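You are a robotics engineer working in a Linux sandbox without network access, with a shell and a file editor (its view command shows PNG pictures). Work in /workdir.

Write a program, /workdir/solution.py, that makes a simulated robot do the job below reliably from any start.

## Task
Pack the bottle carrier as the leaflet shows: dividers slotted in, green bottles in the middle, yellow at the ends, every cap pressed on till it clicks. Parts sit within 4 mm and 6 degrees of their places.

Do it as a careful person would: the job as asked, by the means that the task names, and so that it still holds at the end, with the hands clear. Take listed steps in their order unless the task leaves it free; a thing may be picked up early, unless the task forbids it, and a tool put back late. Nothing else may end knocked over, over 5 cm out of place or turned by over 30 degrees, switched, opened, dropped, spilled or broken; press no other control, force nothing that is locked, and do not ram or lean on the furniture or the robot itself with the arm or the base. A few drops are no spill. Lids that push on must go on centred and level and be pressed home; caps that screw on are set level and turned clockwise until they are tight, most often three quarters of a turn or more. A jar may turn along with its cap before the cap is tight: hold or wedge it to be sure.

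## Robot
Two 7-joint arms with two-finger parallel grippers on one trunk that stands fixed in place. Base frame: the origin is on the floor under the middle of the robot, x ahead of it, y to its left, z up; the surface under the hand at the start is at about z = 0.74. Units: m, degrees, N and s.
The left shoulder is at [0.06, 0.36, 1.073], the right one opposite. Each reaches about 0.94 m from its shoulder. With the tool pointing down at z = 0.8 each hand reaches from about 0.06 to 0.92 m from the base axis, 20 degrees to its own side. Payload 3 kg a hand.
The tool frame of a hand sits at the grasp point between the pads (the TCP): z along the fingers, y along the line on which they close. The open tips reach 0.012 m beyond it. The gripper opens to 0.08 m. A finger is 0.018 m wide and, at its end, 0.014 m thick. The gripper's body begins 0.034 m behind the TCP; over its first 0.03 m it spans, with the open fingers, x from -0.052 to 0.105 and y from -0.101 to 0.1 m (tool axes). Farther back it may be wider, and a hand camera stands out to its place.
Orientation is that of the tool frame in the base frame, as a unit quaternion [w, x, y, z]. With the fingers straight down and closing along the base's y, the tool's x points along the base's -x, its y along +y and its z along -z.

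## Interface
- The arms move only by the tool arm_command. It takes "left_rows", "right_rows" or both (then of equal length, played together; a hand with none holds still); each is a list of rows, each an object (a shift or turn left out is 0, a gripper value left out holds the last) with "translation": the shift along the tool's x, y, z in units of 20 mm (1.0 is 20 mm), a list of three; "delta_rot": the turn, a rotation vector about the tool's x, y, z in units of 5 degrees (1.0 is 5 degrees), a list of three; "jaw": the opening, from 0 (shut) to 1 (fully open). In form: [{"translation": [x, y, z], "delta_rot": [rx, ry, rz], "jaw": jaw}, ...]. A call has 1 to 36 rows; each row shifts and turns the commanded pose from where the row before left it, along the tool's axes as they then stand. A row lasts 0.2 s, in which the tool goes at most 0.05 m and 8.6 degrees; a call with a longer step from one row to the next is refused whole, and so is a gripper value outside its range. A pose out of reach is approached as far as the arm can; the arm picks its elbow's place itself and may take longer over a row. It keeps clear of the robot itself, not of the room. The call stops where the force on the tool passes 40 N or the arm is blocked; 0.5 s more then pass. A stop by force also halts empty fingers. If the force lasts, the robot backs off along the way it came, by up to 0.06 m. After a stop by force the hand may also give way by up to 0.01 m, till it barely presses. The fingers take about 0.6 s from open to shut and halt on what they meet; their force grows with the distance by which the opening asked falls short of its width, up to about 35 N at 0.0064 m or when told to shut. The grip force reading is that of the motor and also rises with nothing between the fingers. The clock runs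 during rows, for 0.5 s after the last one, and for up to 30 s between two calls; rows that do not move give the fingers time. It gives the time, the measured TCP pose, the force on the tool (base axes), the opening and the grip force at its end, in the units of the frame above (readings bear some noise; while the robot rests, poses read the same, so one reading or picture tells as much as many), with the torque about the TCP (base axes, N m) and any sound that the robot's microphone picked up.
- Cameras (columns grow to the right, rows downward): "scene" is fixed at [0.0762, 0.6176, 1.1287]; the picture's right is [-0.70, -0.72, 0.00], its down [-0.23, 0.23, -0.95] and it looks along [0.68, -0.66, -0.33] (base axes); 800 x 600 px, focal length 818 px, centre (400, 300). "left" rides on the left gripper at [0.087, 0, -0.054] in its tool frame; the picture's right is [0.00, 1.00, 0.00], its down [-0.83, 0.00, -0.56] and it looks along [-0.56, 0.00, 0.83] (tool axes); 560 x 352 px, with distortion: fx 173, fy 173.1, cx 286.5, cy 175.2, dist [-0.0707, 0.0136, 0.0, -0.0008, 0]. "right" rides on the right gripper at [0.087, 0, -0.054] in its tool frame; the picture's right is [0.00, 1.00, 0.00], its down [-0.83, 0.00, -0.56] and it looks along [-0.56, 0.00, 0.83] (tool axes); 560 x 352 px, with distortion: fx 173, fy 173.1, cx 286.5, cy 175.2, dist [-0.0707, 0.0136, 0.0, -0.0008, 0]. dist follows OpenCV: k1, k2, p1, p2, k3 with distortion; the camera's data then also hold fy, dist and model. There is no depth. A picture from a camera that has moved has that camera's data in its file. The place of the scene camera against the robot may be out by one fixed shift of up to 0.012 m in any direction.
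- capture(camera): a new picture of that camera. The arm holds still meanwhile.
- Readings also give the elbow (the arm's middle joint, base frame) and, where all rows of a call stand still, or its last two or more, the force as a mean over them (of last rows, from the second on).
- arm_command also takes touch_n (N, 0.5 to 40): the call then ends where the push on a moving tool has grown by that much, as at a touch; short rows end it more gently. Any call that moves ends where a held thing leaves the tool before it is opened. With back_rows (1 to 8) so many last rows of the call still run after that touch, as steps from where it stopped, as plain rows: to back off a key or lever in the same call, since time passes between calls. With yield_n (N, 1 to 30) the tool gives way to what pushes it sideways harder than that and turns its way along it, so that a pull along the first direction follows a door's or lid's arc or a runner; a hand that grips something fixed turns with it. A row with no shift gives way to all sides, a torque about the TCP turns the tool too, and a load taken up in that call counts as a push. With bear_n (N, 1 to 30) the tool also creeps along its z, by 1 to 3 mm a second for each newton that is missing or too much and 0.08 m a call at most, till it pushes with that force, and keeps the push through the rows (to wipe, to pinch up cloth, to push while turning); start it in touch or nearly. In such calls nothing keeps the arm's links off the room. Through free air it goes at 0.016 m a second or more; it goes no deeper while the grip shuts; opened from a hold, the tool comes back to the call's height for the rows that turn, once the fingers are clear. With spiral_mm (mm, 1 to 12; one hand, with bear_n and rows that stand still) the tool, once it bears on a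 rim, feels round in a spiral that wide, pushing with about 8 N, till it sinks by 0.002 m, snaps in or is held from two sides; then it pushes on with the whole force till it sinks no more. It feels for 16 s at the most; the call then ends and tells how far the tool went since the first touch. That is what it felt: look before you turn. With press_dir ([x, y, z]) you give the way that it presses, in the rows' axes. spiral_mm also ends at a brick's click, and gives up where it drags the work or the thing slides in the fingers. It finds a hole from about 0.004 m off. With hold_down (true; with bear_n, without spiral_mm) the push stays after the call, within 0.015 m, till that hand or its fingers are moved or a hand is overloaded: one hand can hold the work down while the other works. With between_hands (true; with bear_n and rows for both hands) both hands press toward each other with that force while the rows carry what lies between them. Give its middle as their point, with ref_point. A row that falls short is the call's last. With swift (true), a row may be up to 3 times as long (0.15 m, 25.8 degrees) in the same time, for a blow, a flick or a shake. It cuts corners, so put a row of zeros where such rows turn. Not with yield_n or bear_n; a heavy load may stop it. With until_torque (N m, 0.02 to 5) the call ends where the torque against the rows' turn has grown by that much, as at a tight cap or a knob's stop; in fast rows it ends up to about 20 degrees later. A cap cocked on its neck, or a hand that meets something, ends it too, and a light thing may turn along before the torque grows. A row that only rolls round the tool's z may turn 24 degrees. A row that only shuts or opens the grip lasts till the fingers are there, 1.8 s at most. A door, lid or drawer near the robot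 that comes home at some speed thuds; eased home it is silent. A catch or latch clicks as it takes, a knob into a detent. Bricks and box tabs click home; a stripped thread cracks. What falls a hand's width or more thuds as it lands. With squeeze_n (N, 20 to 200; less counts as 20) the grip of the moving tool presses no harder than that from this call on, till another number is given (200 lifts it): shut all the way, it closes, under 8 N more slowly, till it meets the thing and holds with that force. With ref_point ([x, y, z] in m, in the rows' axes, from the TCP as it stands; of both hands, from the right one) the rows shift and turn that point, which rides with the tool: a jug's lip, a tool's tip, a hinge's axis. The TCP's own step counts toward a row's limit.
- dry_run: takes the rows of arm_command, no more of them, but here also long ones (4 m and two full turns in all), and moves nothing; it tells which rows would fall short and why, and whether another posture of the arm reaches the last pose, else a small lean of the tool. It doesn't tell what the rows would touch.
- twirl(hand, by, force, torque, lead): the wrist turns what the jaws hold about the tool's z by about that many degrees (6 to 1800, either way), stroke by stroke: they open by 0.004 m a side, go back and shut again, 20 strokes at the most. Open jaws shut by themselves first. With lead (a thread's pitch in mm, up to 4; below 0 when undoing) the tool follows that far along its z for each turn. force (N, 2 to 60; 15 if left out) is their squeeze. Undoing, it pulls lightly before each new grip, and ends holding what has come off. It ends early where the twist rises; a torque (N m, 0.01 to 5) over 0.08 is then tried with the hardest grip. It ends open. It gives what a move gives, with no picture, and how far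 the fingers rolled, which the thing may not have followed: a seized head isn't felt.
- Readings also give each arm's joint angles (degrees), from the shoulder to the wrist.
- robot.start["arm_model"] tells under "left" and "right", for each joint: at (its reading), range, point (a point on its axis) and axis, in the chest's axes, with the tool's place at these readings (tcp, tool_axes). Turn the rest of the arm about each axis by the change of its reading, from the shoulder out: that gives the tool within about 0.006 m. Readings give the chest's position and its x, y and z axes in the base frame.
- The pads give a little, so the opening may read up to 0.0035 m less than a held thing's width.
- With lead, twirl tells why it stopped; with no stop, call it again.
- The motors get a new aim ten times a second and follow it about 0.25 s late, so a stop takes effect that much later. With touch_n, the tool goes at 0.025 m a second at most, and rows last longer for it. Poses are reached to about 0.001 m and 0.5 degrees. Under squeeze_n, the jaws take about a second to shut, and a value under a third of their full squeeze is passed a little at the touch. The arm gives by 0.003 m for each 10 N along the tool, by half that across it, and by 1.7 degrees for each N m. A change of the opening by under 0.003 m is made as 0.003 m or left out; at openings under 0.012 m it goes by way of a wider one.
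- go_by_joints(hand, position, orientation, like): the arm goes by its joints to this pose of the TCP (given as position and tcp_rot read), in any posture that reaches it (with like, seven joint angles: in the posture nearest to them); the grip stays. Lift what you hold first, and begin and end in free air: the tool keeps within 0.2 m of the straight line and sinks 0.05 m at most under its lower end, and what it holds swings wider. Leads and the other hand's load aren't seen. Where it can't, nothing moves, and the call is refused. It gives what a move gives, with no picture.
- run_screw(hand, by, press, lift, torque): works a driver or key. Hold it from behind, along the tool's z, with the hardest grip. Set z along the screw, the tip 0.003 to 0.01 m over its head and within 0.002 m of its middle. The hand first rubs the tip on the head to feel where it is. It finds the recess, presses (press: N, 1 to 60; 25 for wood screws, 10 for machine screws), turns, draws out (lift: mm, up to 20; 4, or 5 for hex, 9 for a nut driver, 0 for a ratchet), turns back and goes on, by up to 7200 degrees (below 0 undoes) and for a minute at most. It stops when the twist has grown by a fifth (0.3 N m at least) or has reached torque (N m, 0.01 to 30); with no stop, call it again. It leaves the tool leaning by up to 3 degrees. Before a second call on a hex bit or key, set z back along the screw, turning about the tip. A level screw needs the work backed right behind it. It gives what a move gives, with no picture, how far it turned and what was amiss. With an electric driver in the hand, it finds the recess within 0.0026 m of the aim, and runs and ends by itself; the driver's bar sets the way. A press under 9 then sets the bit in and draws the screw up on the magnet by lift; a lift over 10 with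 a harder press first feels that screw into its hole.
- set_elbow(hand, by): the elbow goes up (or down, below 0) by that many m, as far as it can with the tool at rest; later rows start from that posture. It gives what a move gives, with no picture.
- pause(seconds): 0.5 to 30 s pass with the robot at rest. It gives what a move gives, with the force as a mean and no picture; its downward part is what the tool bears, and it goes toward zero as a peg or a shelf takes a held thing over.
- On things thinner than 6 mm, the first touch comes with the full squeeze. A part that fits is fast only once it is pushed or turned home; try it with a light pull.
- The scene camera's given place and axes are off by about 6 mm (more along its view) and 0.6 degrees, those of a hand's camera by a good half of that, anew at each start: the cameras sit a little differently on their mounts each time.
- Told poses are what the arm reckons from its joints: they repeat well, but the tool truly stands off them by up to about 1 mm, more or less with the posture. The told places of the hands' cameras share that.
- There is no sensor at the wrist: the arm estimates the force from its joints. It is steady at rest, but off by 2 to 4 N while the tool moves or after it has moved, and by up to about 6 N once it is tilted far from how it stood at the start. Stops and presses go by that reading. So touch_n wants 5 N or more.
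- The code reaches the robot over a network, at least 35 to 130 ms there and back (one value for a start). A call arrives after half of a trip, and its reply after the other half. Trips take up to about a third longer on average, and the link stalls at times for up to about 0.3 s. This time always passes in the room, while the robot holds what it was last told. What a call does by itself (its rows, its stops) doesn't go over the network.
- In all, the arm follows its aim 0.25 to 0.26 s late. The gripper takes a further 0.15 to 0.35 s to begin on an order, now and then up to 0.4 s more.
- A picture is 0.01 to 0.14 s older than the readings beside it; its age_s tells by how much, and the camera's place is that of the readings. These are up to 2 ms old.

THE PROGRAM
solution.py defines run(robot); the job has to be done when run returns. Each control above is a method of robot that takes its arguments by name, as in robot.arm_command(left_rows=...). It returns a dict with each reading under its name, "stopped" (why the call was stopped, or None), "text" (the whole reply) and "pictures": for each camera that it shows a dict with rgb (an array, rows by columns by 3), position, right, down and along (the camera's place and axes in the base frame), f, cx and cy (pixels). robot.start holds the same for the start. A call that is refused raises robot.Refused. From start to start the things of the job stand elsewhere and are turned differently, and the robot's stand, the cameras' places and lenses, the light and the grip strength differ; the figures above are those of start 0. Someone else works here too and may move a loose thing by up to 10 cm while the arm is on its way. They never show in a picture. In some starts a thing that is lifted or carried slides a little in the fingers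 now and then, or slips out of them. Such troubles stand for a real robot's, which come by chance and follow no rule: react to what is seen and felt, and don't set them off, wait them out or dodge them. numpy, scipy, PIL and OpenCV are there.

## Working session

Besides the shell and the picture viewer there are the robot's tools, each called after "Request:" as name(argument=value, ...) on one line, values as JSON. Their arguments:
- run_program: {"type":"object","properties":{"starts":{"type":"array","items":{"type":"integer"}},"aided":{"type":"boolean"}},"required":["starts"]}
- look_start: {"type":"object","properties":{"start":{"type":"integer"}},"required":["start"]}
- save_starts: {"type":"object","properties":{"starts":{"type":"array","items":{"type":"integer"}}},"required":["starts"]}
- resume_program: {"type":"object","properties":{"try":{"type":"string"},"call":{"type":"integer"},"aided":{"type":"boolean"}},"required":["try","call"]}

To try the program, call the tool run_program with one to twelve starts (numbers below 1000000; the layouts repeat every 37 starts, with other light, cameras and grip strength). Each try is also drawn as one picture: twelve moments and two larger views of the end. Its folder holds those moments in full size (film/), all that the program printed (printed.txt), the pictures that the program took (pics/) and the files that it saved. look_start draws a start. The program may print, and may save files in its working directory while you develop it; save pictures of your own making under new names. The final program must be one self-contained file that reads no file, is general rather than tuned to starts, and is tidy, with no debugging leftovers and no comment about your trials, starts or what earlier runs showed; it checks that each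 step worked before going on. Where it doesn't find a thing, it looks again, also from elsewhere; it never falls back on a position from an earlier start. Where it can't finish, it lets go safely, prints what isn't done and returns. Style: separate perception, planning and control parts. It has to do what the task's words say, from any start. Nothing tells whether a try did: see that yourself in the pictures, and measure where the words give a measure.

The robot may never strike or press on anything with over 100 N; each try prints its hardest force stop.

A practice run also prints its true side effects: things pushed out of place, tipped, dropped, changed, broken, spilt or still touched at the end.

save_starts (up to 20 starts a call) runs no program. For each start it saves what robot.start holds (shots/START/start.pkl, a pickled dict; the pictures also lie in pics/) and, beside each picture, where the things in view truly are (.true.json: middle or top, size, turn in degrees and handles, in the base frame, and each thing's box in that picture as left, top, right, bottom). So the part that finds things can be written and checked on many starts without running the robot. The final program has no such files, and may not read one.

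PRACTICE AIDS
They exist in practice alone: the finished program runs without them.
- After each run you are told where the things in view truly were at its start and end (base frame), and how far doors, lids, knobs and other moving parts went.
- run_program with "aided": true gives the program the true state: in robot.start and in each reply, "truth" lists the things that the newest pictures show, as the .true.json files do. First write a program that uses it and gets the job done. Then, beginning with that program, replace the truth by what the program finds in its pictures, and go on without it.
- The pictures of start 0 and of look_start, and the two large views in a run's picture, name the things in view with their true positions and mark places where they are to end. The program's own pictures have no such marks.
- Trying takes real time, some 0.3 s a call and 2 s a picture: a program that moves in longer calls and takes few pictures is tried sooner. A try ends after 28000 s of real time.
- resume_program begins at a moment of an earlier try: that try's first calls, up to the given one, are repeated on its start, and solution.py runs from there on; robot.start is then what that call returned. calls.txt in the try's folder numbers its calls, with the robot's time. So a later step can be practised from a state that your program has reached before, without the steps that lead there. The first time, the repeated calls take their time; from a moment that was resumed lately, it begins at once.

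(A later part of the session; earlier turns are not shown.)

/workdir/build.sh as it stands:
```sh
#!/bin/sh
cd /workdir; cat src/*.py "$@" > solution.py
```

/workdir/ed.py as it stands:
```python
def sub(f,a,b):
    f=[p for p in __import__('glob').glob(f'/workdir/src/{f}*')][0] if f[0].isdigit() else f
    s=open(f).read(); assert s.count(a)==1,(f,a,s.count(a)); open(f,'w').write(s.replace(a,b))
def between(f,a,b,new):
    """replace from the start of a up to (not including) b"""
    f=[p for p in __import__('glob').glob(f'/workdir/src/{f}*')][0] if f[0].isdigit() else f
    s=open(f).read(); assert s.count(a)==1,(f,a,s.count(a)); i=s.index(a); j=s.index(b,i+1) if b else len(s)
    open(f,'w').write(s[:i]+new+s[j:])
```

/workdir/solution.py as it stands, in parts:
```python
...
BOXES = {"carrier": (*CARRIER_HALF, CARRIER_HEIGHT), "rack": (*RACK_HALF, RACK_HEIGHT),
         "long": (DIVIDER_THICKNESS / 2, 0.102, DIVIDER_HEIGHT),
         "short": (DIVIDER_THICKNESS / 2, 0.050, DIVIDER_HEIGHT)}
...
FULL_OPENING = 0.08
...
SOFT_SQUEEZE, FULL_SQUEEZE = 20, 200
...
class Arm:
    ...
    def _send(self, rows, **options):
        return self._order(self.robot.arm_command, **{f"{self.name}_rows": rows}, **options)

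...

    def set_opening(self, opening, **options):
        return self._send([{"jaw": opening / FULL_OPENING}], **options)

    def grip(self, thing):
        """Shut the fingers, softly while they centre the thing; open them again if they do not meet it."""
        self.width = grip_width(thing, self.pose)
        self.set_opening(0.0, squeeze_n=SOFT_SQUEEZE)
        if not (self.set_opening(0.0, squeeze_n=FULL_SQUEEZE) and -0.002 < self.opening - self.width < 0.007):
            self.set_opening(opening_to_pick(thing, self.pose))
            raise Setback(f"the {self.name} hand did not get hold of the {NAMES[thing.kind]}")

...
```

```bash
cd /workdir && python3 - <<'EOF'
from ed import *
sub('40','''    def set_opening(self, opening, **options):
        return self._send([{"jaw": opening / FULL_OPENING}], **options)
''','''    def set_opening(self, *openings, **options):
        return self._send([{"jaw": opening / FULL_OPENING} for opening in openings], **options)
''')
sub('40','''        self.set_opening(0.0, squeeze_n=SOFT_SQUEEZE)
''','''        nearly_shut = [] if thing.kind in BOXES else [self.width + 0.003]
        self.set_opening(*nearly_shut, 0.0, squeeze_n=SOFT_SQUEEZE)
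''')
EOF
./build.sh && python3 -c "import solution" && awk 'length>120' solution.py | wc -l && grep -c "dev only\|pickle\|truth" solution.py; rm -rf src_bak_044; cp -r src src_bak_044; md5sum solution.py
```

```text
0
0
4b7d6b2035cc0003c2896a8cc02fd010  solution.py
```

Request:
run_program(starts=[20,21,22,23,24,25])

```text
start 20: the program ran to its end; ended at 894 s after 464 calls; force stops 0; side effects: none; picture: runs/044_start20/film.png
truly, at the start (base frame, m): long divider middle [0.841, 0.082, 0.773], turned -97.0 degrees; short divider middle [0.74, 0.094, 0.773], turned -97.0 degrees; short divider middle [0.774, 0.09, 0.773], turned -97.0 degrees; short divider middle [0.808, 0.086, 0.773], turned -97.0 degrees; refill bottle middle [0.653, 0.296, 0.809], turned -101.0 degrees; refill bottle middle [0.799, 0.297, 0.809], turned -46.0 degrees; refill bottle middle [0.671, 0.411, 0.809], turned -8.0 degrees; refill bottle middle [0.789, 0.378, 0.809], turned 67.0 degrees; refill bottle middle [0.664, -0.097, 0.809], turned 69.0 degrees; refill bottle middle [0.747, -0.013, 0.809], turned 149.0 degrees; refill bottle middle [0.774, -0.107, 0.809], turned -155.0 degrees; refill bottle middle [0.639, -0.233, 0.809], turned -104.0 degrees; bottle cap middle [0.53, 0.268, 0.751], turned 80.0 degrees; bottle cap middle [0.48, 0.282, 0.751], turned -100.0 degrees; bottle cap middle [0.609, 0.391, 0.751], turned -26.0 degrees; bottle cap middle [0.422, 0.382, 0.751], turned 90.0 degrees
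truly, at the end (base frame, m): long divider middle [0.643, 0.064, 0.772], turned -90.0 degrees; short divider middle [0.643, 0.012, 0.772], turned 1.0 degrees; short divider middle [0.643, 0.116, 0.772], turned 0.0 degrees; short divider middle [0.643, 0.065, 0.772], turned 0.0 degrees; refill bottle middle [0.618, 0.09, 0.813], turned -101.0 degrees; refill bottle middle [0.618, 0.142, 0.813], turned -47.0 degrees; refill bottle middle [0.67, 0.141, 0.813], turned -23.0 degrees; refill bottle middle [0.669, 0.091, 0.813], turned 37.0 degrees; refill bottle middle [0.617, -0.013, 0.813], turned 39.0 degrees; refill bottle middle [0.67, 0.039, 0.813], turned 165.0 degrees; refill bottle middle [0.617, 0.036, 0.813], turned -140.0 degrees; refill bottle middle [0.669, -0.014, 0.813], turned -105.0 degrees; bottle cap middle [0.618, 0.09, 0.877], turned 95.0 degrees; bottle cap middle [0.669, 0.091, 0.877], turned -100.0 degrees; bottle cap middle [0.67, 0.141, 0.877], turned -26.0 degrees; bottle cap middle [0.618, 0.142, 0.877], turned 90.0 degrees
The carrier is packed.

start 21: the program ran to its end; ended at 1474 s after 721 calls; force stops 0; side effects: none; picture: runs/044_start21/film.png
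truly, at the start (base frame, m): long divider middle [0.836, -0.026, 0.773], turned -89.0 degrees; short divider middle [0.734, -0.027, 0.773], turned -89.0 degrees; short divider middle [0.768, -0.027, 0.773], turned -89.0 degrees; short divider middle [0.802, -0.026, 0.773], turned -89.0 degrees; refill bottle middle [0.67, 0.163, 0.809], turned -67.0 degrees; refill bottle middle [0.764, 0.118, 0.809], turned -66.0 degrees; refill bottle middle [0.667, 0.289, 0.809], turned 28.0 degrees; refill bottle middle [0.78, 0.202, 0.809], turned 62.0 degrees; refill bottle middle [0.679, -0.2, 0.809], turned 81.0 degrees; refill bottle middle [0.785, -0.128, 0.809], turned 170.0 degrees; refill bottle middle [0.596, -0.323, 0.809], turned -175.0 degrees; refill bottle middle [0.757, -0.322, 0.809], turned -121.0 degrees; bottle cap middle [0.485, 0.13, 0.751], turned 167.0 degrees; bottle cap middle [0.542, 0.188, 0.751], turned -89.0 degrees; bottle cap middle [0.598, 0.184, 0.751], turned -116.0 degrees; bottle cap middle [0.712, 0.367, 0.751], turned 103.0 degrees
truly, at the end (base frame, m): long divider middle [0.642, 0.001, 0.772], turned -90.0 degrees; short divider middle [0.642, -0.051, 0.772], turned -179.0 degrees; short divider middle [0.642, 0.054, 0.772], turned 1.0 degrees; short divider middle [0.643, 0.001, 0.772], turned -180.0 degrees; refill bottle middle [0.616, 0.029, 0.813], turned -52.0 degrees; refill bottle middle [0.615, 0.078, 0.813], turned -50.0 degrees; refill bottle middle [0.668, 0.079, 0.813], turned 14.0 degrees; refill bottle middle [0.668, 0.029, 0.813], turned 47.0 degrees; refill bottle middle [0.616, -0.077, 0.813], turned 94.0 degrees; refill bottle middle [0.616, -0.026, 0.813], turned 170.0 degrees; refill bottle middle [0.669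, -0.024, 0.813], turned 179.0 degrees; refill bottle middle [0.668, -0.076, 0.813], turned -135.0 degrees; bottle cap middle [0.616, 0.029, 0.877], turned 168.0 degrees; bottle cap middle [0.615, 0.078, 0.877], turned -90.0 degrees; bottle cap middle [0.668, 0.029, 0.877], turned -86.0 degrees; bottle cap middle [0.668, 0.079, 0.877], turned 104.0 degrees
Looking again: the green bottle slipped out of the right hand.
Looking again: the yellow bottle slipped out of the right hand.
Looking again: the yellow bottle slipped out of the right hand.
Looking again: the cap slipped out of the left hand.
The carrier is packed.

start 22: the program ran to its end; ended at 1033 s after 518 calls; force stops 1, the hardest at 40 N; side effects: none; picture: runs/044_start22/film.png
truly, at the start (base frame, m): long divider middle [0.842, 0.007, 0.773], turned -93.0 degrees; short divider middle [0.74, 0.012, 0.773], turned -93.0 degrees; short divider middle [0.774, 0.011, 0.773], turned -93.0 degrees; short divider middle [0.808, 0.009, 0.773], turned -93.0 degrees; refill bottle middle [0.611, 0.184, 0.809], turned -113.0 degrees; refill bottle middle [0.766, 0.112, 0.809], turned -58.0 degrees; refill bottle middle [0.707, 0.19, 0.809], turned 35.0 degrees; refill bottle middle [0.703, 0.293, 0.809], turned 32.0 degrees; refill bottle middle [0.679, -0.195, 0.809], turned 95.0 degrees; refill bottle middle [0.764, -0.135, 0.809], turned 153.0 degrees; refill bottle middle [0.676, -0.334, 0.809], turned -178.0 degrees; refill bottle middle [0.831, -0.265, 0.809], turned -151.0 degrees; bottle cap middle [0.438, -0.012, 0.751], turned 110.0 degrees; bottle cap middle [0.447, 0.075, 0.751], turned 161.0 degrees; bottle cap middle [0.599, 0.324, 0.751], turned 70.0 degrees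; bottle cap middle [0.53, 0.351, 0.751], turned 125.0 degrees
truly, at the end (base frame, m): long divider middle [0.623, 0.017, 0.772], turned -90.0 degrees; short divider middle [0.623, -0.035, 0.772], turned 0.0 degrees; short divider middle [0.622, 0.069, 0.772], turned 0.0 degrees; short divider middle [0.622, 0.017, 0.772], turned 0.0 degrees; refill bottle middle [0.649, 0.045, 0.813], turned -127.0 degrees; refill bottle middle [0.596, 0.096, 0.813], turned -44.0 degrees; refill bottle middle [0.648, 0.096, 0.813], turned 20.0 degrees; refill bottle middle [0.597, 0.044, 0.813], turned 31.0 degrees; refill bottle middle [0.649, -0.061, 0.813], turned 110.0 degrees; refill bottle middle [0.649, -0.009, 0.813], turned 138.0 degrees; refill bottle middle [0.596, -0.009, 0.813], turned -134.0 degrees; refill bottle middle [0.596, -0.059, 0.813], turned -120.0 degrees; bottle cap middle [0.597, 0.044, 0.877], turned 155.0 degrees; bottle cap middle [0.649, 0.045, 0.877], turned -154.0 degrees; bottle cap middle [0.596, 0.096, 0.877], turned 71.0 degrees; bottle cap middle [0.648, 0.096, 0.877], turned 126.0 degrees
Looking again: the cap is not where it was.
The carrier is packed.

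start 23: the program ran to its end; ended at 1047 s after 543 calls; force stops 0; side effects: none; picture: runs/044_start23/film.png
truly, at the start (base frame, m): long divider middle [0.847, -0.059, 0.773], turned -88.0 degrees; short divider middle [0.745, -0.063, 0.773], turned -88.0 degrees; short divider middle [0.779, -0.062, 0.773], turned -88.0 degrees; short divider middle [0.813, -0.061, 0.773], turned -88.0 degrees; refill bottle middle [0.643, 0.119, 0.809], turned -96.0 degrees; refill bottle middle [0.83, 0.086, 0.809], turned -12.0 degrees; refill bottle middle [0.658, 0.22, 0.809], turned 20.0 degrees; refill bottle middle [0.722, 0.118, 0.809], turned 70.0 degrees; refill bottle middle [0.686, -0.279, 0.809], turned 100.0 degrees; refill bottle middle [0.776, -0.202, 0.809], turned 114.0 degrees; refill bottle middle [0.787, -0.296, 0.809], turned -145.0 degrees; refill bottle middle [0.654, -0.408, 0.809], turned -94.0 degrees; bottle cap middle [0.459, -0.044, 0.751], turned 121.0 degrees; bottle cap middle [0.571, 0.062, 0.751], turned 47.0 degrees; bottle cap middle [0.453, 0.182, 0.751], turned -97.0 degrees; bottle cap middle [0.495, 0.232, 0.751], turned -159.0 degrees
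truly, at the end (base frame, m): short divider middle [0.624, -0.152, 0.772], turned 180.0 degrees; short divider middle [0.624, -0.049, 0.772], turned 180.0 degrees; short divider middle [0.624, -0.1, 0.772], turned 180.0 degrees; refill bottle middle [0.65, -0.073, 0.813], turned -81.0 degrees; refill bottle middle [0.599, -0.024, 0.813], turned 31.0 degrees; refill bottle middle [0.651, -0.023, 0.813], turned 26.0 degrees; refill bottle middle [0.599, -0.073, 0.813], turned 55.0 degrees; refill bottle middle [0.599, -0.177, 0.813], turned 100.0 degrees; refill bottle middle [0.65, -0.127, 0.813], turned 113.0 degrees; refill bottle middle [0.599, -0.126, 0.813], turned -146.0 degrees; refill bottle middle [0.651, -0.179, 0.813], turned -78.0 degrees; bottle cap middle [0.65, -0.073, 0.877], turned 150.0 degrees; bottle cap middle [0.599, -0.073, 0.877], turned 91.0 degrees; bottle cap middle [0.599, -0.024, 0.877], turned -67.0 degrees; bottle cap middle [0.651, -0.023, 0.877], turned -144.0 degrees; bottle cap middle [0.65, -0.127, 0.877], turned -1.0 degrees
Looking again: the yellow bottle slipped out of the left hand.
Looking again: the yellow bottle slipped out of the left hand.
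The carrier is packed.

start 24: the program ran to its end; ended at 969 s after 506 calls; force stops 0; side effects: none; picture: runs/044_start24/film.png
truly, at the start (base frame, m): long divider middle [0.851, 0.051, 0.773], turned -89.0 degrees; short divider middle [0.749, 0.05, 0.773], turned -89.0 degrees; short divider middle [0.783, 0.05, 0.773], turned -89.0 degrees; short divider middle [0.817, 0.05, 0.773], turned -89.0 degrees; refill bottle middle [0.761, 0.159, 0.809], turned -87.0 degrees; refill bottle middle [0.74, 0.246, 0.809], turned -18.0 degrees; refill bottle middle [0.655, 0.268, 0.809], turned -26.0 degrees; refill bottle middle [0.812, 0.325, 0.809], turned 59.0 degrees; refill bottle middle [0.758, -0.056, 0.809], turned -54.0 degrees; refill bottle middle [0.767, -0.138, 0.809], turned 148.0 degrees; refill bottle middle [0.647, -0.266, 0.809], turned -166.0 degrees; refill bottle middle [0.847, -0.187, 0.809], turned -106.0 degrees; bottle cap middle [0.441, 0.205, 0.751], turned -113.0 degrees; bottle cap middle [0.495, 0.225, 0.751], turned 165.0 degrees; bottle cap middle [0.447, 0.289, 0.751], turned -100.0 degrees; bottle cap middle [0.536, 0.464, 0.751], turned 36.0 degrees
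truly, at the end (base frame, m): long divider middle [0.662, 0.051, 0.772], turned -90.0 degrees; short divider middle [0.661, -0.002, 0.772], turned 0.0 degrees; short divider middle [0.662, 0.103, 0.772], turned 0.0 degrees; short divider middle [0.662, 0.05, 0.772], turned 0.0 degrees; refill bottle middle [0.687, 0.078, 0.813], turned -87.0 degrees; refill bottle middle [0.687, 0.128, 0.813], turned -18.0 degrees; refill bottle middle [0.636, 0.129, 0.813], turned -11.0 degrees; refill bottle middle [0.635, 0.078, 0.813], turned 60.0 degrees; refill bottle middle [0.634, -0.028, 0.813], turned -69.0 degrees; refill bottle middle [0.687, 0.024, 0.813], turned 133.0 degrees; refill bottle middle [0.636, 0.024, 0.813], turned -136.0 degrees; refill bottle middle [0.687, -0.028, 0.813], turned -136.0 degrees; bottle cap middle [0.635, 0.078, 0.877], turned -98.0 degrees; bottle cap middle [0.687, 0.078, 0.877], turned 135.0 degrees; bottle cap middle [0.687, 0.128, 0.877], turned -83.0 degrees; bottle cap middle [0.636, 0.129, 0.877], turned -90.0 degrees
Looking again: the cap is not where it was.
The carrier is packed.

start 25: the program ran to its end; ended at 991 s after 508 calls; force stops 0; side effects: none; picture: runs/044_start25/film.png
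truly, at the start (base frame, m): long divider middle [0.858, 0.001, 0.773], turned -97.0 degrees; short divider middle [0.757, 0.013, 0.773], turned -97.0 degrees; short divider middle [0.79, 0.009, 0.773], turned -97.0 degrees; short divider middle [0.824, 0.005, 0.773], turned -97.0 degrees; refill bottle middle [0.637, 0.199, 0.809], turned -88.0 degrees; refill bottle middle [0.767, 0.136, 0.809], turned -56.0 degrees; refill bottle middle [0.68, 0.317, 0.809], turned -5.0 degrees; refill bottle middle [0.827, 0.29, 0.809], turned 69.0 degrees; refill bottle middle [0.655, -0.192, 0.809], turned 109.0 degrees; refill bottle middle [0.8, -0.112, 0.809], turned 160.0 degrees; refill bottle middle [0.754, -0.204, 0.809], turned 178.0 degrees; refill bottle middle [0.654, -0.311, 0.809], turned -96.0 degrees; bottle cap middle [0.577, 0.158, 0.751], turned 80.0 degrees; bottle cap middle [0.562, 0.223, 0.751], turned 88.0 degrees; bottle cap middle [0.425, 0.171, 0.751], turned -129.0 degrees; bottle cap middle [0.553, 0.311, 0.751], turned 28.0 degrees
truly, at the end (base frame, m): long divider middle [0.626, -0.019, 0.772], turned -90.0 degrees; short divider middle [0.626, 0.033, 0.772], turned 0.0 degrees; short divider middle [0.626, -0.019, 0.772], turned 180.0 degrees; refill bottle middle [0.601, 0.006, 0.813], turned -115.0 degrees; refill bottle middle [0.652, 0.059, 0.813], turned -42.0 degrees; refill bottle middle [0.599, 0.06, 0.813], turned -34.0 degrees; refill bottle middle [0.652, 0.007, 0.813], turned 24.0 degrees; refill bottle middle [0.651, -0.096, 0.813], turned 105.0 degrees; refill bottle middle [0.601, -0.045, 0.813], turned -174.0 degrees; refill bottle middle [0.652, -0.047, 0.813], turned 177.0 degrees; refill bottle middle [0.599, -0.096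, 0.813], turned -90.0 degrees; bottle cap middle [0.652, 0.007, 0.877], turned 126.0 degrees; bottle cap middle [0.599, 0.06, 0.877], turned 103.0 degrees; bottle cap middle [0.652, 0.059, 0.877], turned 170.0 degrees; bottle cap middle [0.601, 0.006, 0.877], turned 28.0 degrees; bottle cap middle [0.601, -0.045, 0.877], turned 34.0 degrees
Looking again: the yellow bottle slipped out of the right hand.
The carrier is packed.
```

```bash
cd /workdir && md5sum solution.py && ls runs/044_start20 runs/044_start20/film && ls runs/044_start20/pics | tail -4 && cat > sheet.py <<'EOF'
"""end pictures of several tries on one sheet: the last film frame and the program's last picture"""
import sys,glob,cv2,numpy as np
rows=[]
for d in sorted(glob.glob('runs/'+sys.argv[1])):
    a=cv2.imread(sorted(glob.glob(d+'/film/*.png'))[-1])
    hsv=cv2.cvtColor(a,cv2.COLOR_BGR2HSV); m=((hsv[...,0]<6)|(hsv[...,0]>175))&(hsv[...,1]>150)&(hsv[...,2]>70)
    n,lab,st,c=cv2.connectedComponentsWithStats(m.astype(np.uint8)); k=1+st[1:,4].argmax(); x,y=c[k].astype(int)
    a=cv2.resize(np.pad(a,((100,100),(100,100),(0,0)))[y+5:y+155,x+15:x+185],(340,300),interpolation=cv2.INTER_CUBIC)
    b=cv2.imread(sorted(glob.glob(d+'/pics/*.png'),key=lambda p:int(p.split('/')[-1].split('_')[0]))[-2])
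    b=cv2.resize(b[20:230,165:405],(340,300),interpolation=cv2.INTER_CUBIC)
    cv2.putText(a,d.split('_')[-1],(5,22),0,0.7,(255,255,255),2); rows.append(np.hstack([a,b]))
rows+=[0*rows[0]]*(len(rows)%2)
cv2.imwrite(sys.argv[2],np.vstack([np.hstack(rows[i:i+2]) for i in range(0,len(rows),2)]))
EOF
python3 sheet.py '044*' tmp/end044.png
```

```text
4b7d6b2035cc0003c2896a8cc02fd010  solution.py
runs/044_start20:
calls.txt
film
film.png
pics
printed.txt
solution.py

runs/044_start20/film:
00_0s.png
01_38s.png
02_62s.png
03_110s.png
04_161s.png
05_226s.png
06_287s.png
07_399s.png
08_554s.png
09_722s.png
10_803s.png
11_894s.png
513_left.json
513_left.png
515_left.json
515_left.png
```

View /workdir/tmp/end044.png

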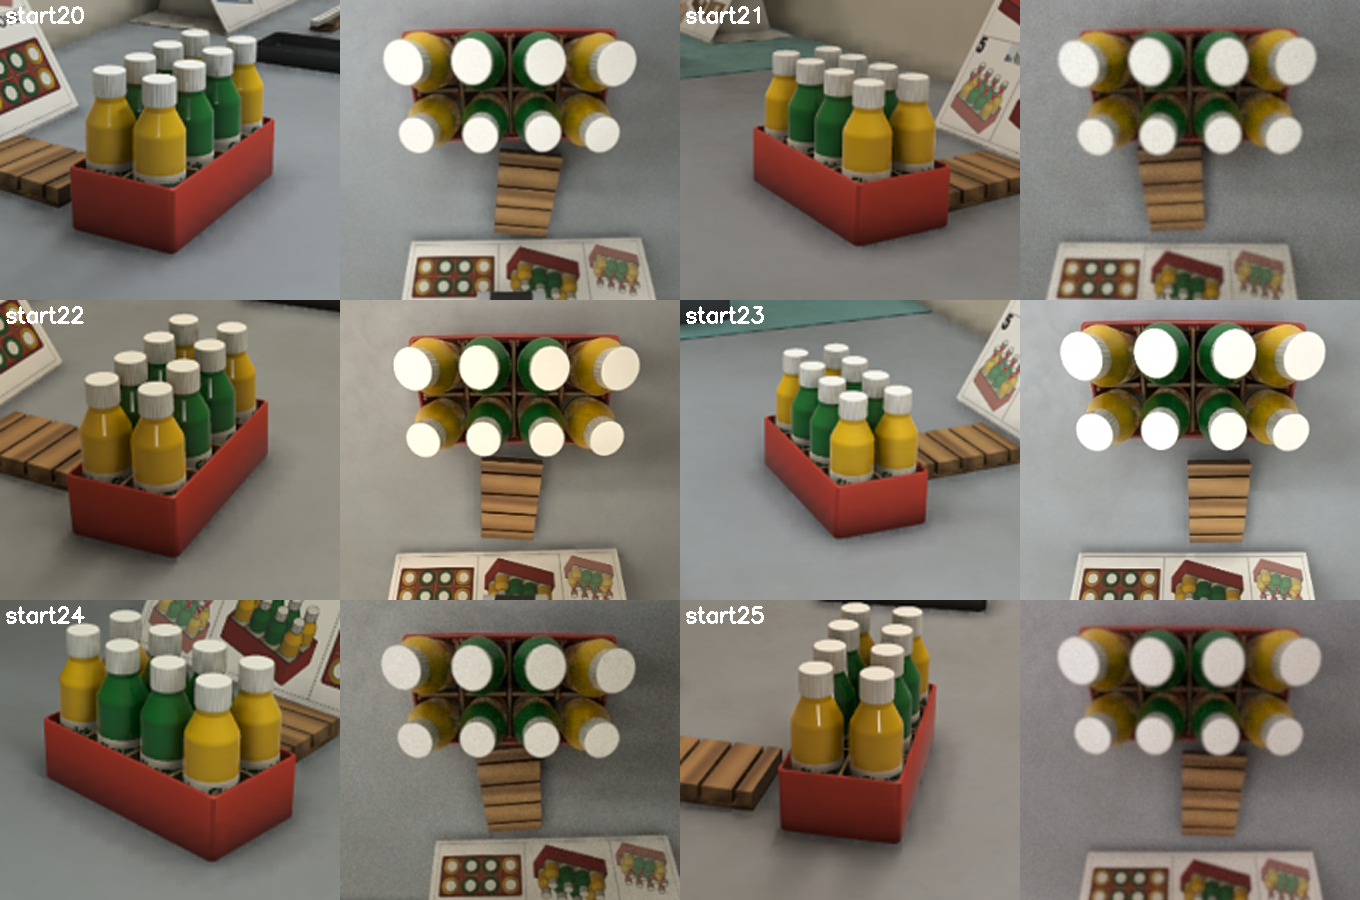

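Request:
run_program(starts=[26,27,28,29,30,31])

```text
start 26: the program ran to its end; ended at 941 s after 482 calls; force stops 0; side effects: none; picture: runs/045_start26/film.png
truly, at the start (base frame, m): long divider middle [0.838, 0.006, 0.773], turned -99.0 degrees; short divider middle [0.737, 0.021, 0.773], turned -99.0 degrees; short divider middle [0.77, 0.016, 0.773], turned -99.0 degrees; short divider middle [0.804, 0.011, 0.773], turned -99.0 degrees; refill bottle middle [0.749, 0.114, 0.809], turned -86.0 degrees; refill bottle middle [0.731, 0.206, 0.809], turned -31.0 degrees; refill bottle middle [0.667, 0.288, 0.809], turned 6.0 degrees; refill bottle middle [0.641, 0.17, 0.809], turned 71.0 degrees; refill bottle middle [0.645, -0.166, 0.809], turned 80.0 degrees; refill bottle middle [0.786, -0.177, 0.809], turned 121.0 degrees; refill bottle middle [0.676, -0.29, 0.809], turned -147.0 degrees; refill bottle middle [0.839, -0.3, 0.809], turned -122.0 degrees; bottle cap middle [0.461, 0.083, 0.751], turned -17.0 degrees; bottle cap middle [0.527, 0.168, 0.751], turned -140.0 degrees; bottle cap middle [0.519, 0.242, 0.751], turned 18.0 degrees; bottle cap middle [0.458, 0.301, 0.751], turned -153.0 degrees
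truly, at the end (base frame, m): long divider middle [0.607, 0.0, 0.772], turned -89.0 degrees; short divider middle [0.607, -0.052, 0.772], turned -179.0 degrees; short divider middle [0.607, 0.052, 0.772], turned -180.0 degrees; short divider middle [0.607, 0.001, 0.772], turned -179.0 degrees; refill bottle middle [0.581, 0.026, 0.813], turned -71.0 degrees; refill bottle middle [0.633, 0.079, 0.813], turned -60.0 degrees; refill bottle middle [0.58, 0.078, 0.813], turned 6.0 degrees; refill bottle middle [0.633, 0.027, 0.813], turned 41.0 degrees; refill bottle middle [0.583, -0.079, 0.813], turned 80.0 degrees; refill bottle middle [0.633, -0.027, 0.813], turned 107.0 degrees; refill bottle middle [0.583, -0.027, 0.813], turned -132.0 degrees; refill bottle middle [0.634, -0.078, 0.813], turned -76.0 degrees; bottle cap middle [0.633, 0.027, 0.877], turned -46.0 degrees; bottle cap middle [0.581, 0.026, 0.877], turned -124.0 degrees; bottle cap middle [0.633, 0.079, 0.877], turned 35.0 degrees; bottle cap middle [0.58, 0.078, 0.877], turned 132.0 degrees
The carrier is packed.

start 27: the program ran to its end; ended at 1417 s after 678 calls; force stops 0; side effects: none; picture: runs/045_start27/film.png
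truly, at the start (base frame, m): long divider middle [0.842, 0.048, 0.773], turned -89.0 degrees; short divider middle [0.74, 0.046, 0.773], turned -89.0 degrees; short divider middle [0.774, 0.047, 0.773], turned -89.0 degrees; short divider middle [0.808, 0.047, 0.773], turned -89.0 degrees; refill bottle middle [0.611, 0.146, 0.809], turned -90.0 degrees; refill bottle middle [0.788, 0.144, 0.809], turned -7.0 degrees; refill bottle middle [0.735, 0.213, 0.809], turned 0.0 degrees; refill bottle middle [0.641, 0.309, 0.809], turned 66.0 degrees; refill bottle middle [0.785, -0.125, 0.809], turned 104.0 degrees; refill bottle middle [0.771, -0.205, 0.809], turned 161.0 degrees; refill bottle middle [0.661, -0.308, 0.809], turned -138.0 degrees; refill bottle middle [0.76, -0.337, 0.809], turned -153.0 degrees; bottle cap middle [0.452, 0.065, 0.751], turned 128.0 degrees; bottle cap middle [0.521, 0.21, 0.751], turned -79.0 degrees; bottle cap middle [0.391, 0.195, 0.751], turned 44.0 degrees; bottle cap middle [0.624, 0.39, 0.751], turned 44.0 degrees
truly, at the end (base frame, m): long divider middle [0.641, -0.001, 0.772], turned -90.0 degrees; short divider middle [0.641, -0.053, 0.772], turned 1.0 degrees; short divider middle [0.641, 0.051, 0.772], turned 0.0 degrees; short divider middle [0.641, -0.001, 0.772], turned 0.0 degrees; refill bottle middle [0.667, 0.024, 0.813], turned -72.0 degrees; refill bottle middle [0.668, 0.076, 0.813], turned -6.0 degrees; refill bottle middle [0.615, 0.078, 0.813], turned 15.0 degrees; refill bottle middle [0.616, 0.024, 0.813], turned 20.0 degrees; refill bottle middle [0.616, -0.08, 0.813], turned 89.0 degrees; refill bottle middle [0.615, -0.029, 0.813], turned 176.0 degrees; refill bottle middle [0.667, -0.027, 0.813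], turned -138.0 degrees; refill bottle middle [0.668, -0.08, 0.813], turned -137.0 degrees; bottle cap middle [0.616, 0.024, 0.877], turned 69.0 degrees; bottle cap middle [0.668, 0.076, 0.877], turned -64.0 degrees; bottle cap middle [0.667, 0.024, 0.877], turned 73.0 degrees; bottle cap middle [0.615, 0.078, 0.877], turned -46.0 degrees
Looking again: the cap slipped out of the right hand.
Looking again: the right arm was stopped: out of reach.
Looking again: the right arm was stopped: out of reach.
Looking again: the right arm was stopped: out of reach.
The carrier is packed.

start 28: the program ran to its end; ended at 1026 s after 508 calls; force stops 0; side effects: none; picture: runs/045_start28/film.png
truly, at the start (base frame, m): long divider middle [0.861, 0.0, 0.773], turned -87.0 degrees; short divider middle [0.759, -0.006, 0.773], turned -87.0 degrees; short divider middle [0.793, -0.004, 0.773], turned -87.0 degrees; short divider middle [0.827, -0.002, 0.773], turned -87.0 degrees; refill bottle middle [0.617, 0.161, 0.809], turned -124.0 degrees; refill bottle middle [0.774, 0.102, 0.809], turned -48.0 degrees; refill bottle middle [0.661, 0.258, 0.809], turned 40.0 degrees; refill bottle middle [0.748, 0.193, 0.809], turned 80.0 degrees; refill bottle middle [0.673, -0.181, 0.809], turned 122.0 degrees; refill bottle middle [0.798, -0.104, 0.809], turned 150.0 degrees; refill bottle middle [0.603, -0.228, 0.809], turned -179.0 degrees; refill bottle middle [0.731, -0.291, 0.809], turned -84.0 degrees; bottle cap middle [0.522, 0.046, 0.751], turned -142.0 degrees; bottle cap middle [0.523, 0.207, 0.751], turned -130.0 degrees; bottle cap middle [0.583, 0.292, 0.751], turned 102.0 degrees; bottle cap middle [0.48, 0.36, 0.751], turned -130.0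 degrees
truly, at the end (base frame, m): long divider middle [0.624, 0.001, 0.772], turned -90.0 degrees; short divider middle [0.624, -0.052, 0.772], turned -180.0 degrees; short divider middle [0.623, 0.053, 0.772], turned -180.0 degrees; short divider middle [0.624, 0.0, 0.772], turned -180.0 degrees; refill bottle middle [0.599, 0.027, 0.813], turned -109.0 degrees; refill bottle middle [0.649, 0.078, 0.813], turned -48.0 degrees; refill bottle middle [0.597, 0.08, 0.813], turned 55.0 degrees; refill bottle middle [0.65, 0.025, 0.813], turned 49.0 degrees; refill bottle middle [0.599, -0.078, 0.813], turned 122.0 degrees; refill bottle middle [0.649, -0.025, 0.813], turned -180.0 degrees; refill bottle middle [0.598, -0.027, 0.813], turned -179.0 degrees; refill bottle middle [0.65, -0.077, 0.813], turned -84.0 degrees; bottle cap middle [0.599, 0.027, 0.877], turned 174.0 degrees; bottle cap middle [0.597, 0.08, 0.877], turned -114.0 degrees; bottle cap middle [0.65, 0.025, 0.877], turned 103.0 degrees; bottle cap middle [0.649, 0.078, 0.877], turned -129.0 degrees
The carrier is packed.

start 29: the program ran to its end; ended at 1436 s after 690 calls; force stops 0; side effects: none; picture: runs/045_start29/film.png
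truly, at the start (base frame, m): long divider middle [0.853, 0.107, 0.773], turned -96.0 degrees; short divider middle [0.751, 0.117, 0.773], turned -96.0 degrees; short divider middle [0.785, 0.113, 0.773], turned -96.0 degrees; short divider middle [0.819, 0.11, 0.773], turned -96.0 degrees; refill bottle middle [0.682, 0.31, 0.809], turned -60.0 degrees; refill bottle middle [0.813, 0.287, 0.809], turned -68.0 degrees; refill bottle middle [0.65, 0.426, 0.809], turned 29.0 degrees; refill bottle middle [0.771, 0.409, 0.809], turned 81.0 degrees; refill bottle middle [0.682, -0.084, 0.809], turned 75.0 degrees; refill bottle middle [0.812, -0.102, 0.809], turned 158.0 degrees; refill bottle middle [0.683, -0.17, 0.809], turned 179.0 degrees; refill bottle middle [0.76, -0.197, 0.809], turned -130.0 degrees; bottle cap middle [0.476, 0.276, 0.751], turned -40.0 degrees; bottle cap middle [0.549, 0.276, 0.751], turned 26.0 degrees; bottle cap middle [0.549, 0.406, 0.751], turned 55.0 degrees; bottle cap middle [0.494, 0.497, 0.751], turned 49.0 degrees
truly, at the end (base frame, m): long divider middle [0.642, 0.062, 0.772], turned -89.0 degrees; short divider middle [0.643, 0.011, 0.772], turned 1.0 degrees; short divider middle [0.641, 0.115, 0.772], turned 1.0 degrees; short divider middle [0.642, 0.062, 0.772], turned 1.0 degrees; refill bottle middle [0.616, 0.089, 0.813], turned -59.0 degrees; refill bottle middle [0.614, 0.14, 0.813], turned -67.0 degrees; refill bottle middle [0.667, 0.141, 0.813], turned 15.0 degrees; refill bottle middle [0.667, 0.09, 0.813], turned 73.0 degrees; refill bottle middle [0.669, -0.015, 0.813], turned 45.0 degrees; refill bottle middle [0.667, 0.037, 0.813], turned -177.0 degrees; refill bottle middle [0.615, 0.035, 0.813],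 turned -166.0 degrees; refill bottle middle [0.618, -0.016, 0.813], turned -100.0 degrees; bottle cap middle [0.614, 0.14, 0.877], turned -24.0 degrees; bottle cap middle [0.667, 0.09, 0.877], turned 42.0 degrees; bottle cap middle [0.667, 0.037, 0.877], turned 47.0 degrees; bottle cap middle [0.667, 0.141, 0.877], turned 35.0 degrees
Looking again: the green bottle slipped out of the right hand.
Looking again: the green bottle slipped out of the right hand.
Looking again: the green bottle slipped out of the right hand.
Looking again: the cap slipped out of the left hand.
Looking again: the cap slipped out of the left hand.
The carrier is packed.

start 30: the program ran to its end; ended at 940 s after 478 calls; force stops 0; side effects: none; picture: runs/045_start30/film.png
truly, at the start (base frame, m): long divider middle [0.849, -0.061, 0.773], turned -90.0 degrees; short divider middle [0.747, -0.061, 0.773], turned -90.0 degrees; short divider middle [0.781, -0.061, 0.773], turned -90.0 degrees; short divider middle [0.815, -0.061, 0.773], turned -90.0 degrees; refill bottle middle [0.774, 0.067, 0.809], turned -73.0 degrees; refill bottle middle [0.778, 0.148, 0.809], turned -59.0 degrees; refill bottle middle [0.639, 0.286, 0.809], turned 34.0 degrees; refill bottle middle [0.699, 0.19, 0.809], turned 19.0 degrees; refill bottle middle [0.794, -0.174, 0.809], turned 77.0 degrees; refill bottle middle [0.78, -0.258, 0.809], turned 171.0 degrees; refill bottle middle [0.685, -0.323, 0.809], turned 168.0 degrees; refill bottle middle [0.837, -0.34, 0.809], turned -111.0 degrees; bottle cap middle [0.467, -0.048, 0.751], turned -83.0 degrees; bottle cap middle [0.585, 0.198, 0.751], turned 161.0 degrees; bottle cap middle [0.417, 0.215, 0.751], turned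 -106.0 degrees; bottle cap middle [0.498, 0.334, 0.751], turned 58.0 degrees
truly, at the end (base frame, m): long divider middle [0.643, -0.013, 0.772], turned -90.0 degrees; short divider middle [0.642, -0.065, 0.772], turned 180.0 degrees; short divider middle [0.643, 0.04, 0.772], turned 180.0 degrees; short divider middle [0.642, -0.013, 0.772], turned -180.0 degrees; refill bottle middle [0.67, 0.013, 0.813], turned -88.0 degrees; refill bottle middle [0.616, 0.064, 0.813], turned -45.0 degrees; refill bottle middle [0.668, 0.064, 0.813], turned 4.0 degrees; refill bottle middle [0.616, 0.014, 0.813], turned 18.0 degrees; refill bottle middle [0.668, -0.092, 0.813], turned 92.0 degrees; refill bottle middle [0.616, -0.039, 0.813], turned 156.0 degrees; refill bottle middle [0.668, -0.04, 0.813], turned -177.0 degrees; refill bottle middle [0.616, -0.091, 0.813], turned -65.0 degrees; bottle cap middle [0.67, 0.013, 0.877], turned -127.0 degrees; bottle cap middle [0.616, 0.064, 0.877], turned 177.0 degrees; bottle cap middle [0.616, 0.014, 0.877], turned -91.0 degrees; bottle cap middle [0.668, 0.064, 0.877], turned -33.0 degrees
The carrier is packed.

start 31: the program ran to its end; ended at 976 s after 493 calls; force stops 0; side effects: none; picture: runs/045_start31/film.png
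truly, at the start (base frame, m): long divider middle [0.838, -0.001, 0.773], turned -97.0 degrees; short divider middle [0.737, 0.012, 0.773], turned -97.0 degrees; short divider middle [0.77, 0.007, 0.773], turned -97.0 degrees; short divider middle [0.804, 0.003, 0.773], turned -97.0 degrees; refill bottle middle [0.588, 0.189, 0.809], turned -64.0 degrees; refill bottle middle [0.832, 0.189, 0.809], turned -78.0 degrees; refill bottle middle [0.632, 0.27, 0.809], turned -9.0 degrees; refill bottle middle [0.853, 0.284, 0.809], turned 60.0 degrees; refill bottle middle [0.551, -0.15, 0.809], turned 90.0 degrees; refill bottle middle [0.685, -0.205, 0.809], turned 118.0 degrees; refill bottle middle [0.672, -0.313, 0.809], turned -154.0 degrees; refill bottle middle [0.771, -0.294, 0.809], turned -158.0 degrees; bottle cap middle [0.489, 0.044, 0.751], turned 74.0 degrees; bottle cap middle [0.513, 0.119, 0.751], turned 158.0 degrees; bottle cap middle [0.416, 0.191, 0.751], turned 75.0 degrees; bottle cap middle [0.533, 0.391, 0.751], turned -136.0 degrees
truly, at the end (base frame, m): long divider middle [0.642, 0.0, 0.772], turned -91.0 degrees; short divider middle [0.641, -0.052, 0.772], turned 180.0 degrees; short divider middle [0.642, 0.052, 0.772], turned 0.0 degrees; short divider middle [0.642, 0.0, 0.772], turned 179.0 degrees; refill bottle middle [0.615, 0.028, 0.813], turned -80.0 degrees; refill bottle middle [0.669, 0.078, 0.813], turned -108.0 degrees; refill bottle middle [0.616, 0.079, 0.813], turned -10.0 degrees; refill bottle middle [0.667, 0.028, 0.813], turned 14.0 degrees; refill bottle middle [0.614, -0.078, 0.813], turned 60.0 degrees; refill bottle middle [0.667, -0.027, 0.813], turned 133.0 degrees; refill bottle middle [0.615, -0.026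, 0.813], turned -153.0 degrees; refill bottle middle [0.667, -0.079, 0.813], turned -113.0 degrees; bottle cap middle [0.616, 0.079, 0.877], turned 108.0 degrees; bottle cap middle [0.667, 0.028, 0.877], turned 143.0 degrees; bottle cap middle [0.615, 0.028, 0.877], turned 105.0 degrees; bottle cap middle [0.669, 0.078, 0.877], turned 133.0 degrees
Looking again: the cap is not where it was.
The carrier is packed.
```

```bash
cd /workdir && md5sum solution.py && python3 sheet.py '045*' tmp/end045.png; ls runs | tail -15
```

```text
4b7d6b2035cc0003c2896a8cc02fd010  solution.py
041_start119
042_start115
043_start115
044_start20
044_start21
044_start22
044_start23
044_start24
044_start25
045_start26
045_start27
045_start28
045_start29
045_start30
045_start31
```

View /workdir/tmp/end045.png

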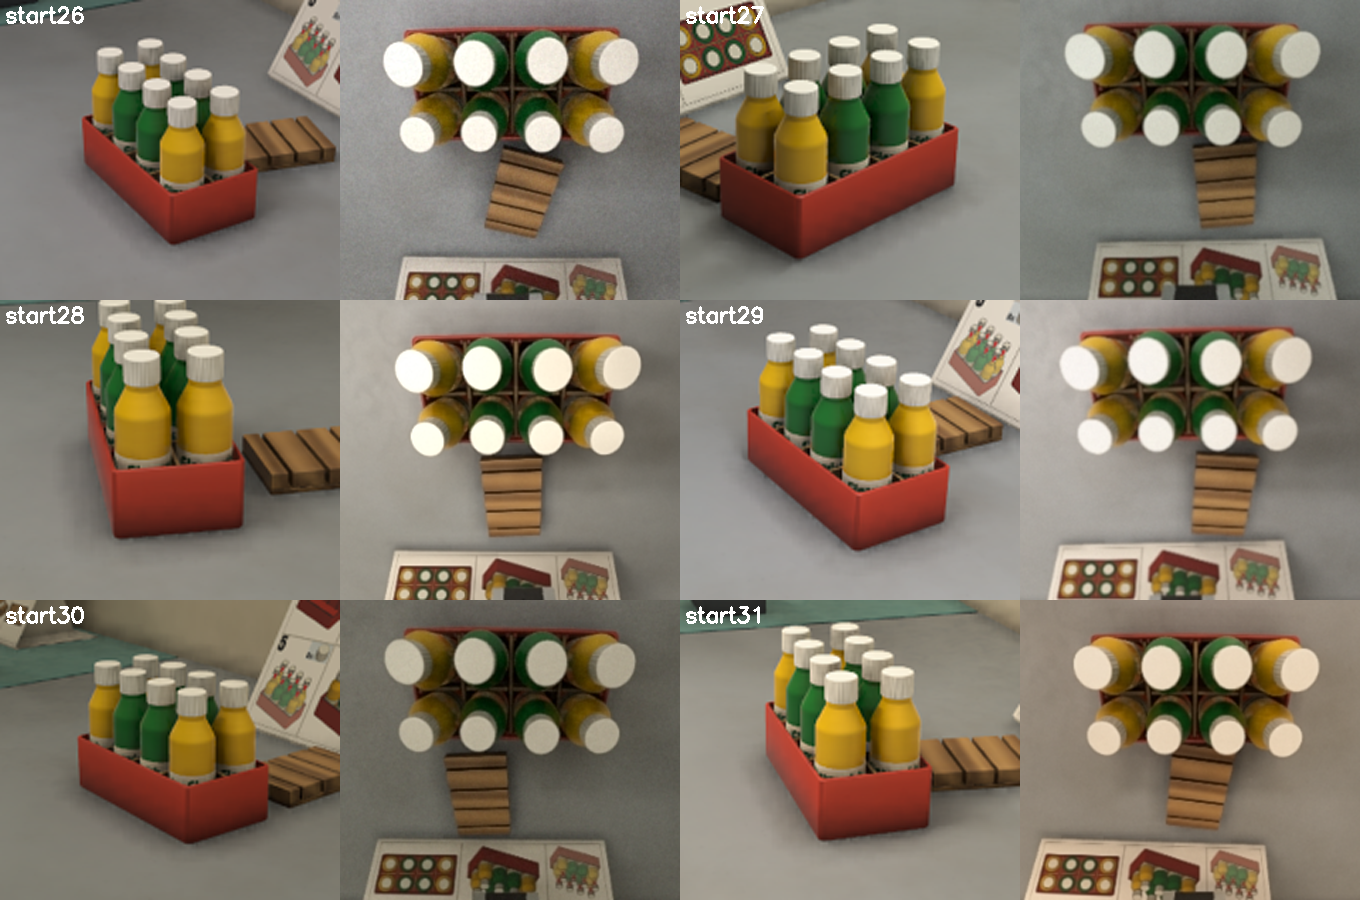

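```bash
cd /workdir && ls runs/045_start27 && cat runs/045_start27/printed.txt && grep -n -i "reach" runs/045_start27/calls.txt | head -20; wc -l solution.py
```

```text
calls.txt
film
film.png
pics
printed.txt
solution.py
Looking again: the cap slipped out of the right hand.
Looking again: the right arm was stopped: out of reach.
Looking again: the right arm was stopped: out of reach.
Looking again: the right arm was stopped: out of reach.
The carrier is packed.
2032 solution.py
```

```bash
cd /workdir && head -5 runs/045_start27/calls.txt; wc -l runs/045_start27/calls.txt runs/044_start22/calls.txt; grep -n -i "stop\|short\|refus" runs/045_start27/calls.txt | head -40; echo ----; grep -n -i "stop\|force" runs/044_start22/calls.txt | head -40; cat runs/044_start22/printed.txt; ls runs/044_start22/pics | wc -l
```

```text
1 0.1 s capture
2 0.2 s capture
3 2.6 s arm_command
4 5.2 s arm_command
5 5.2 s capture
  678 runs/045_start27/calls.txt
  518 runs/044_start22/calls.txt
 1196 total
----
Looking again: the cap is not where it was.
The carrier is packed.
214
```

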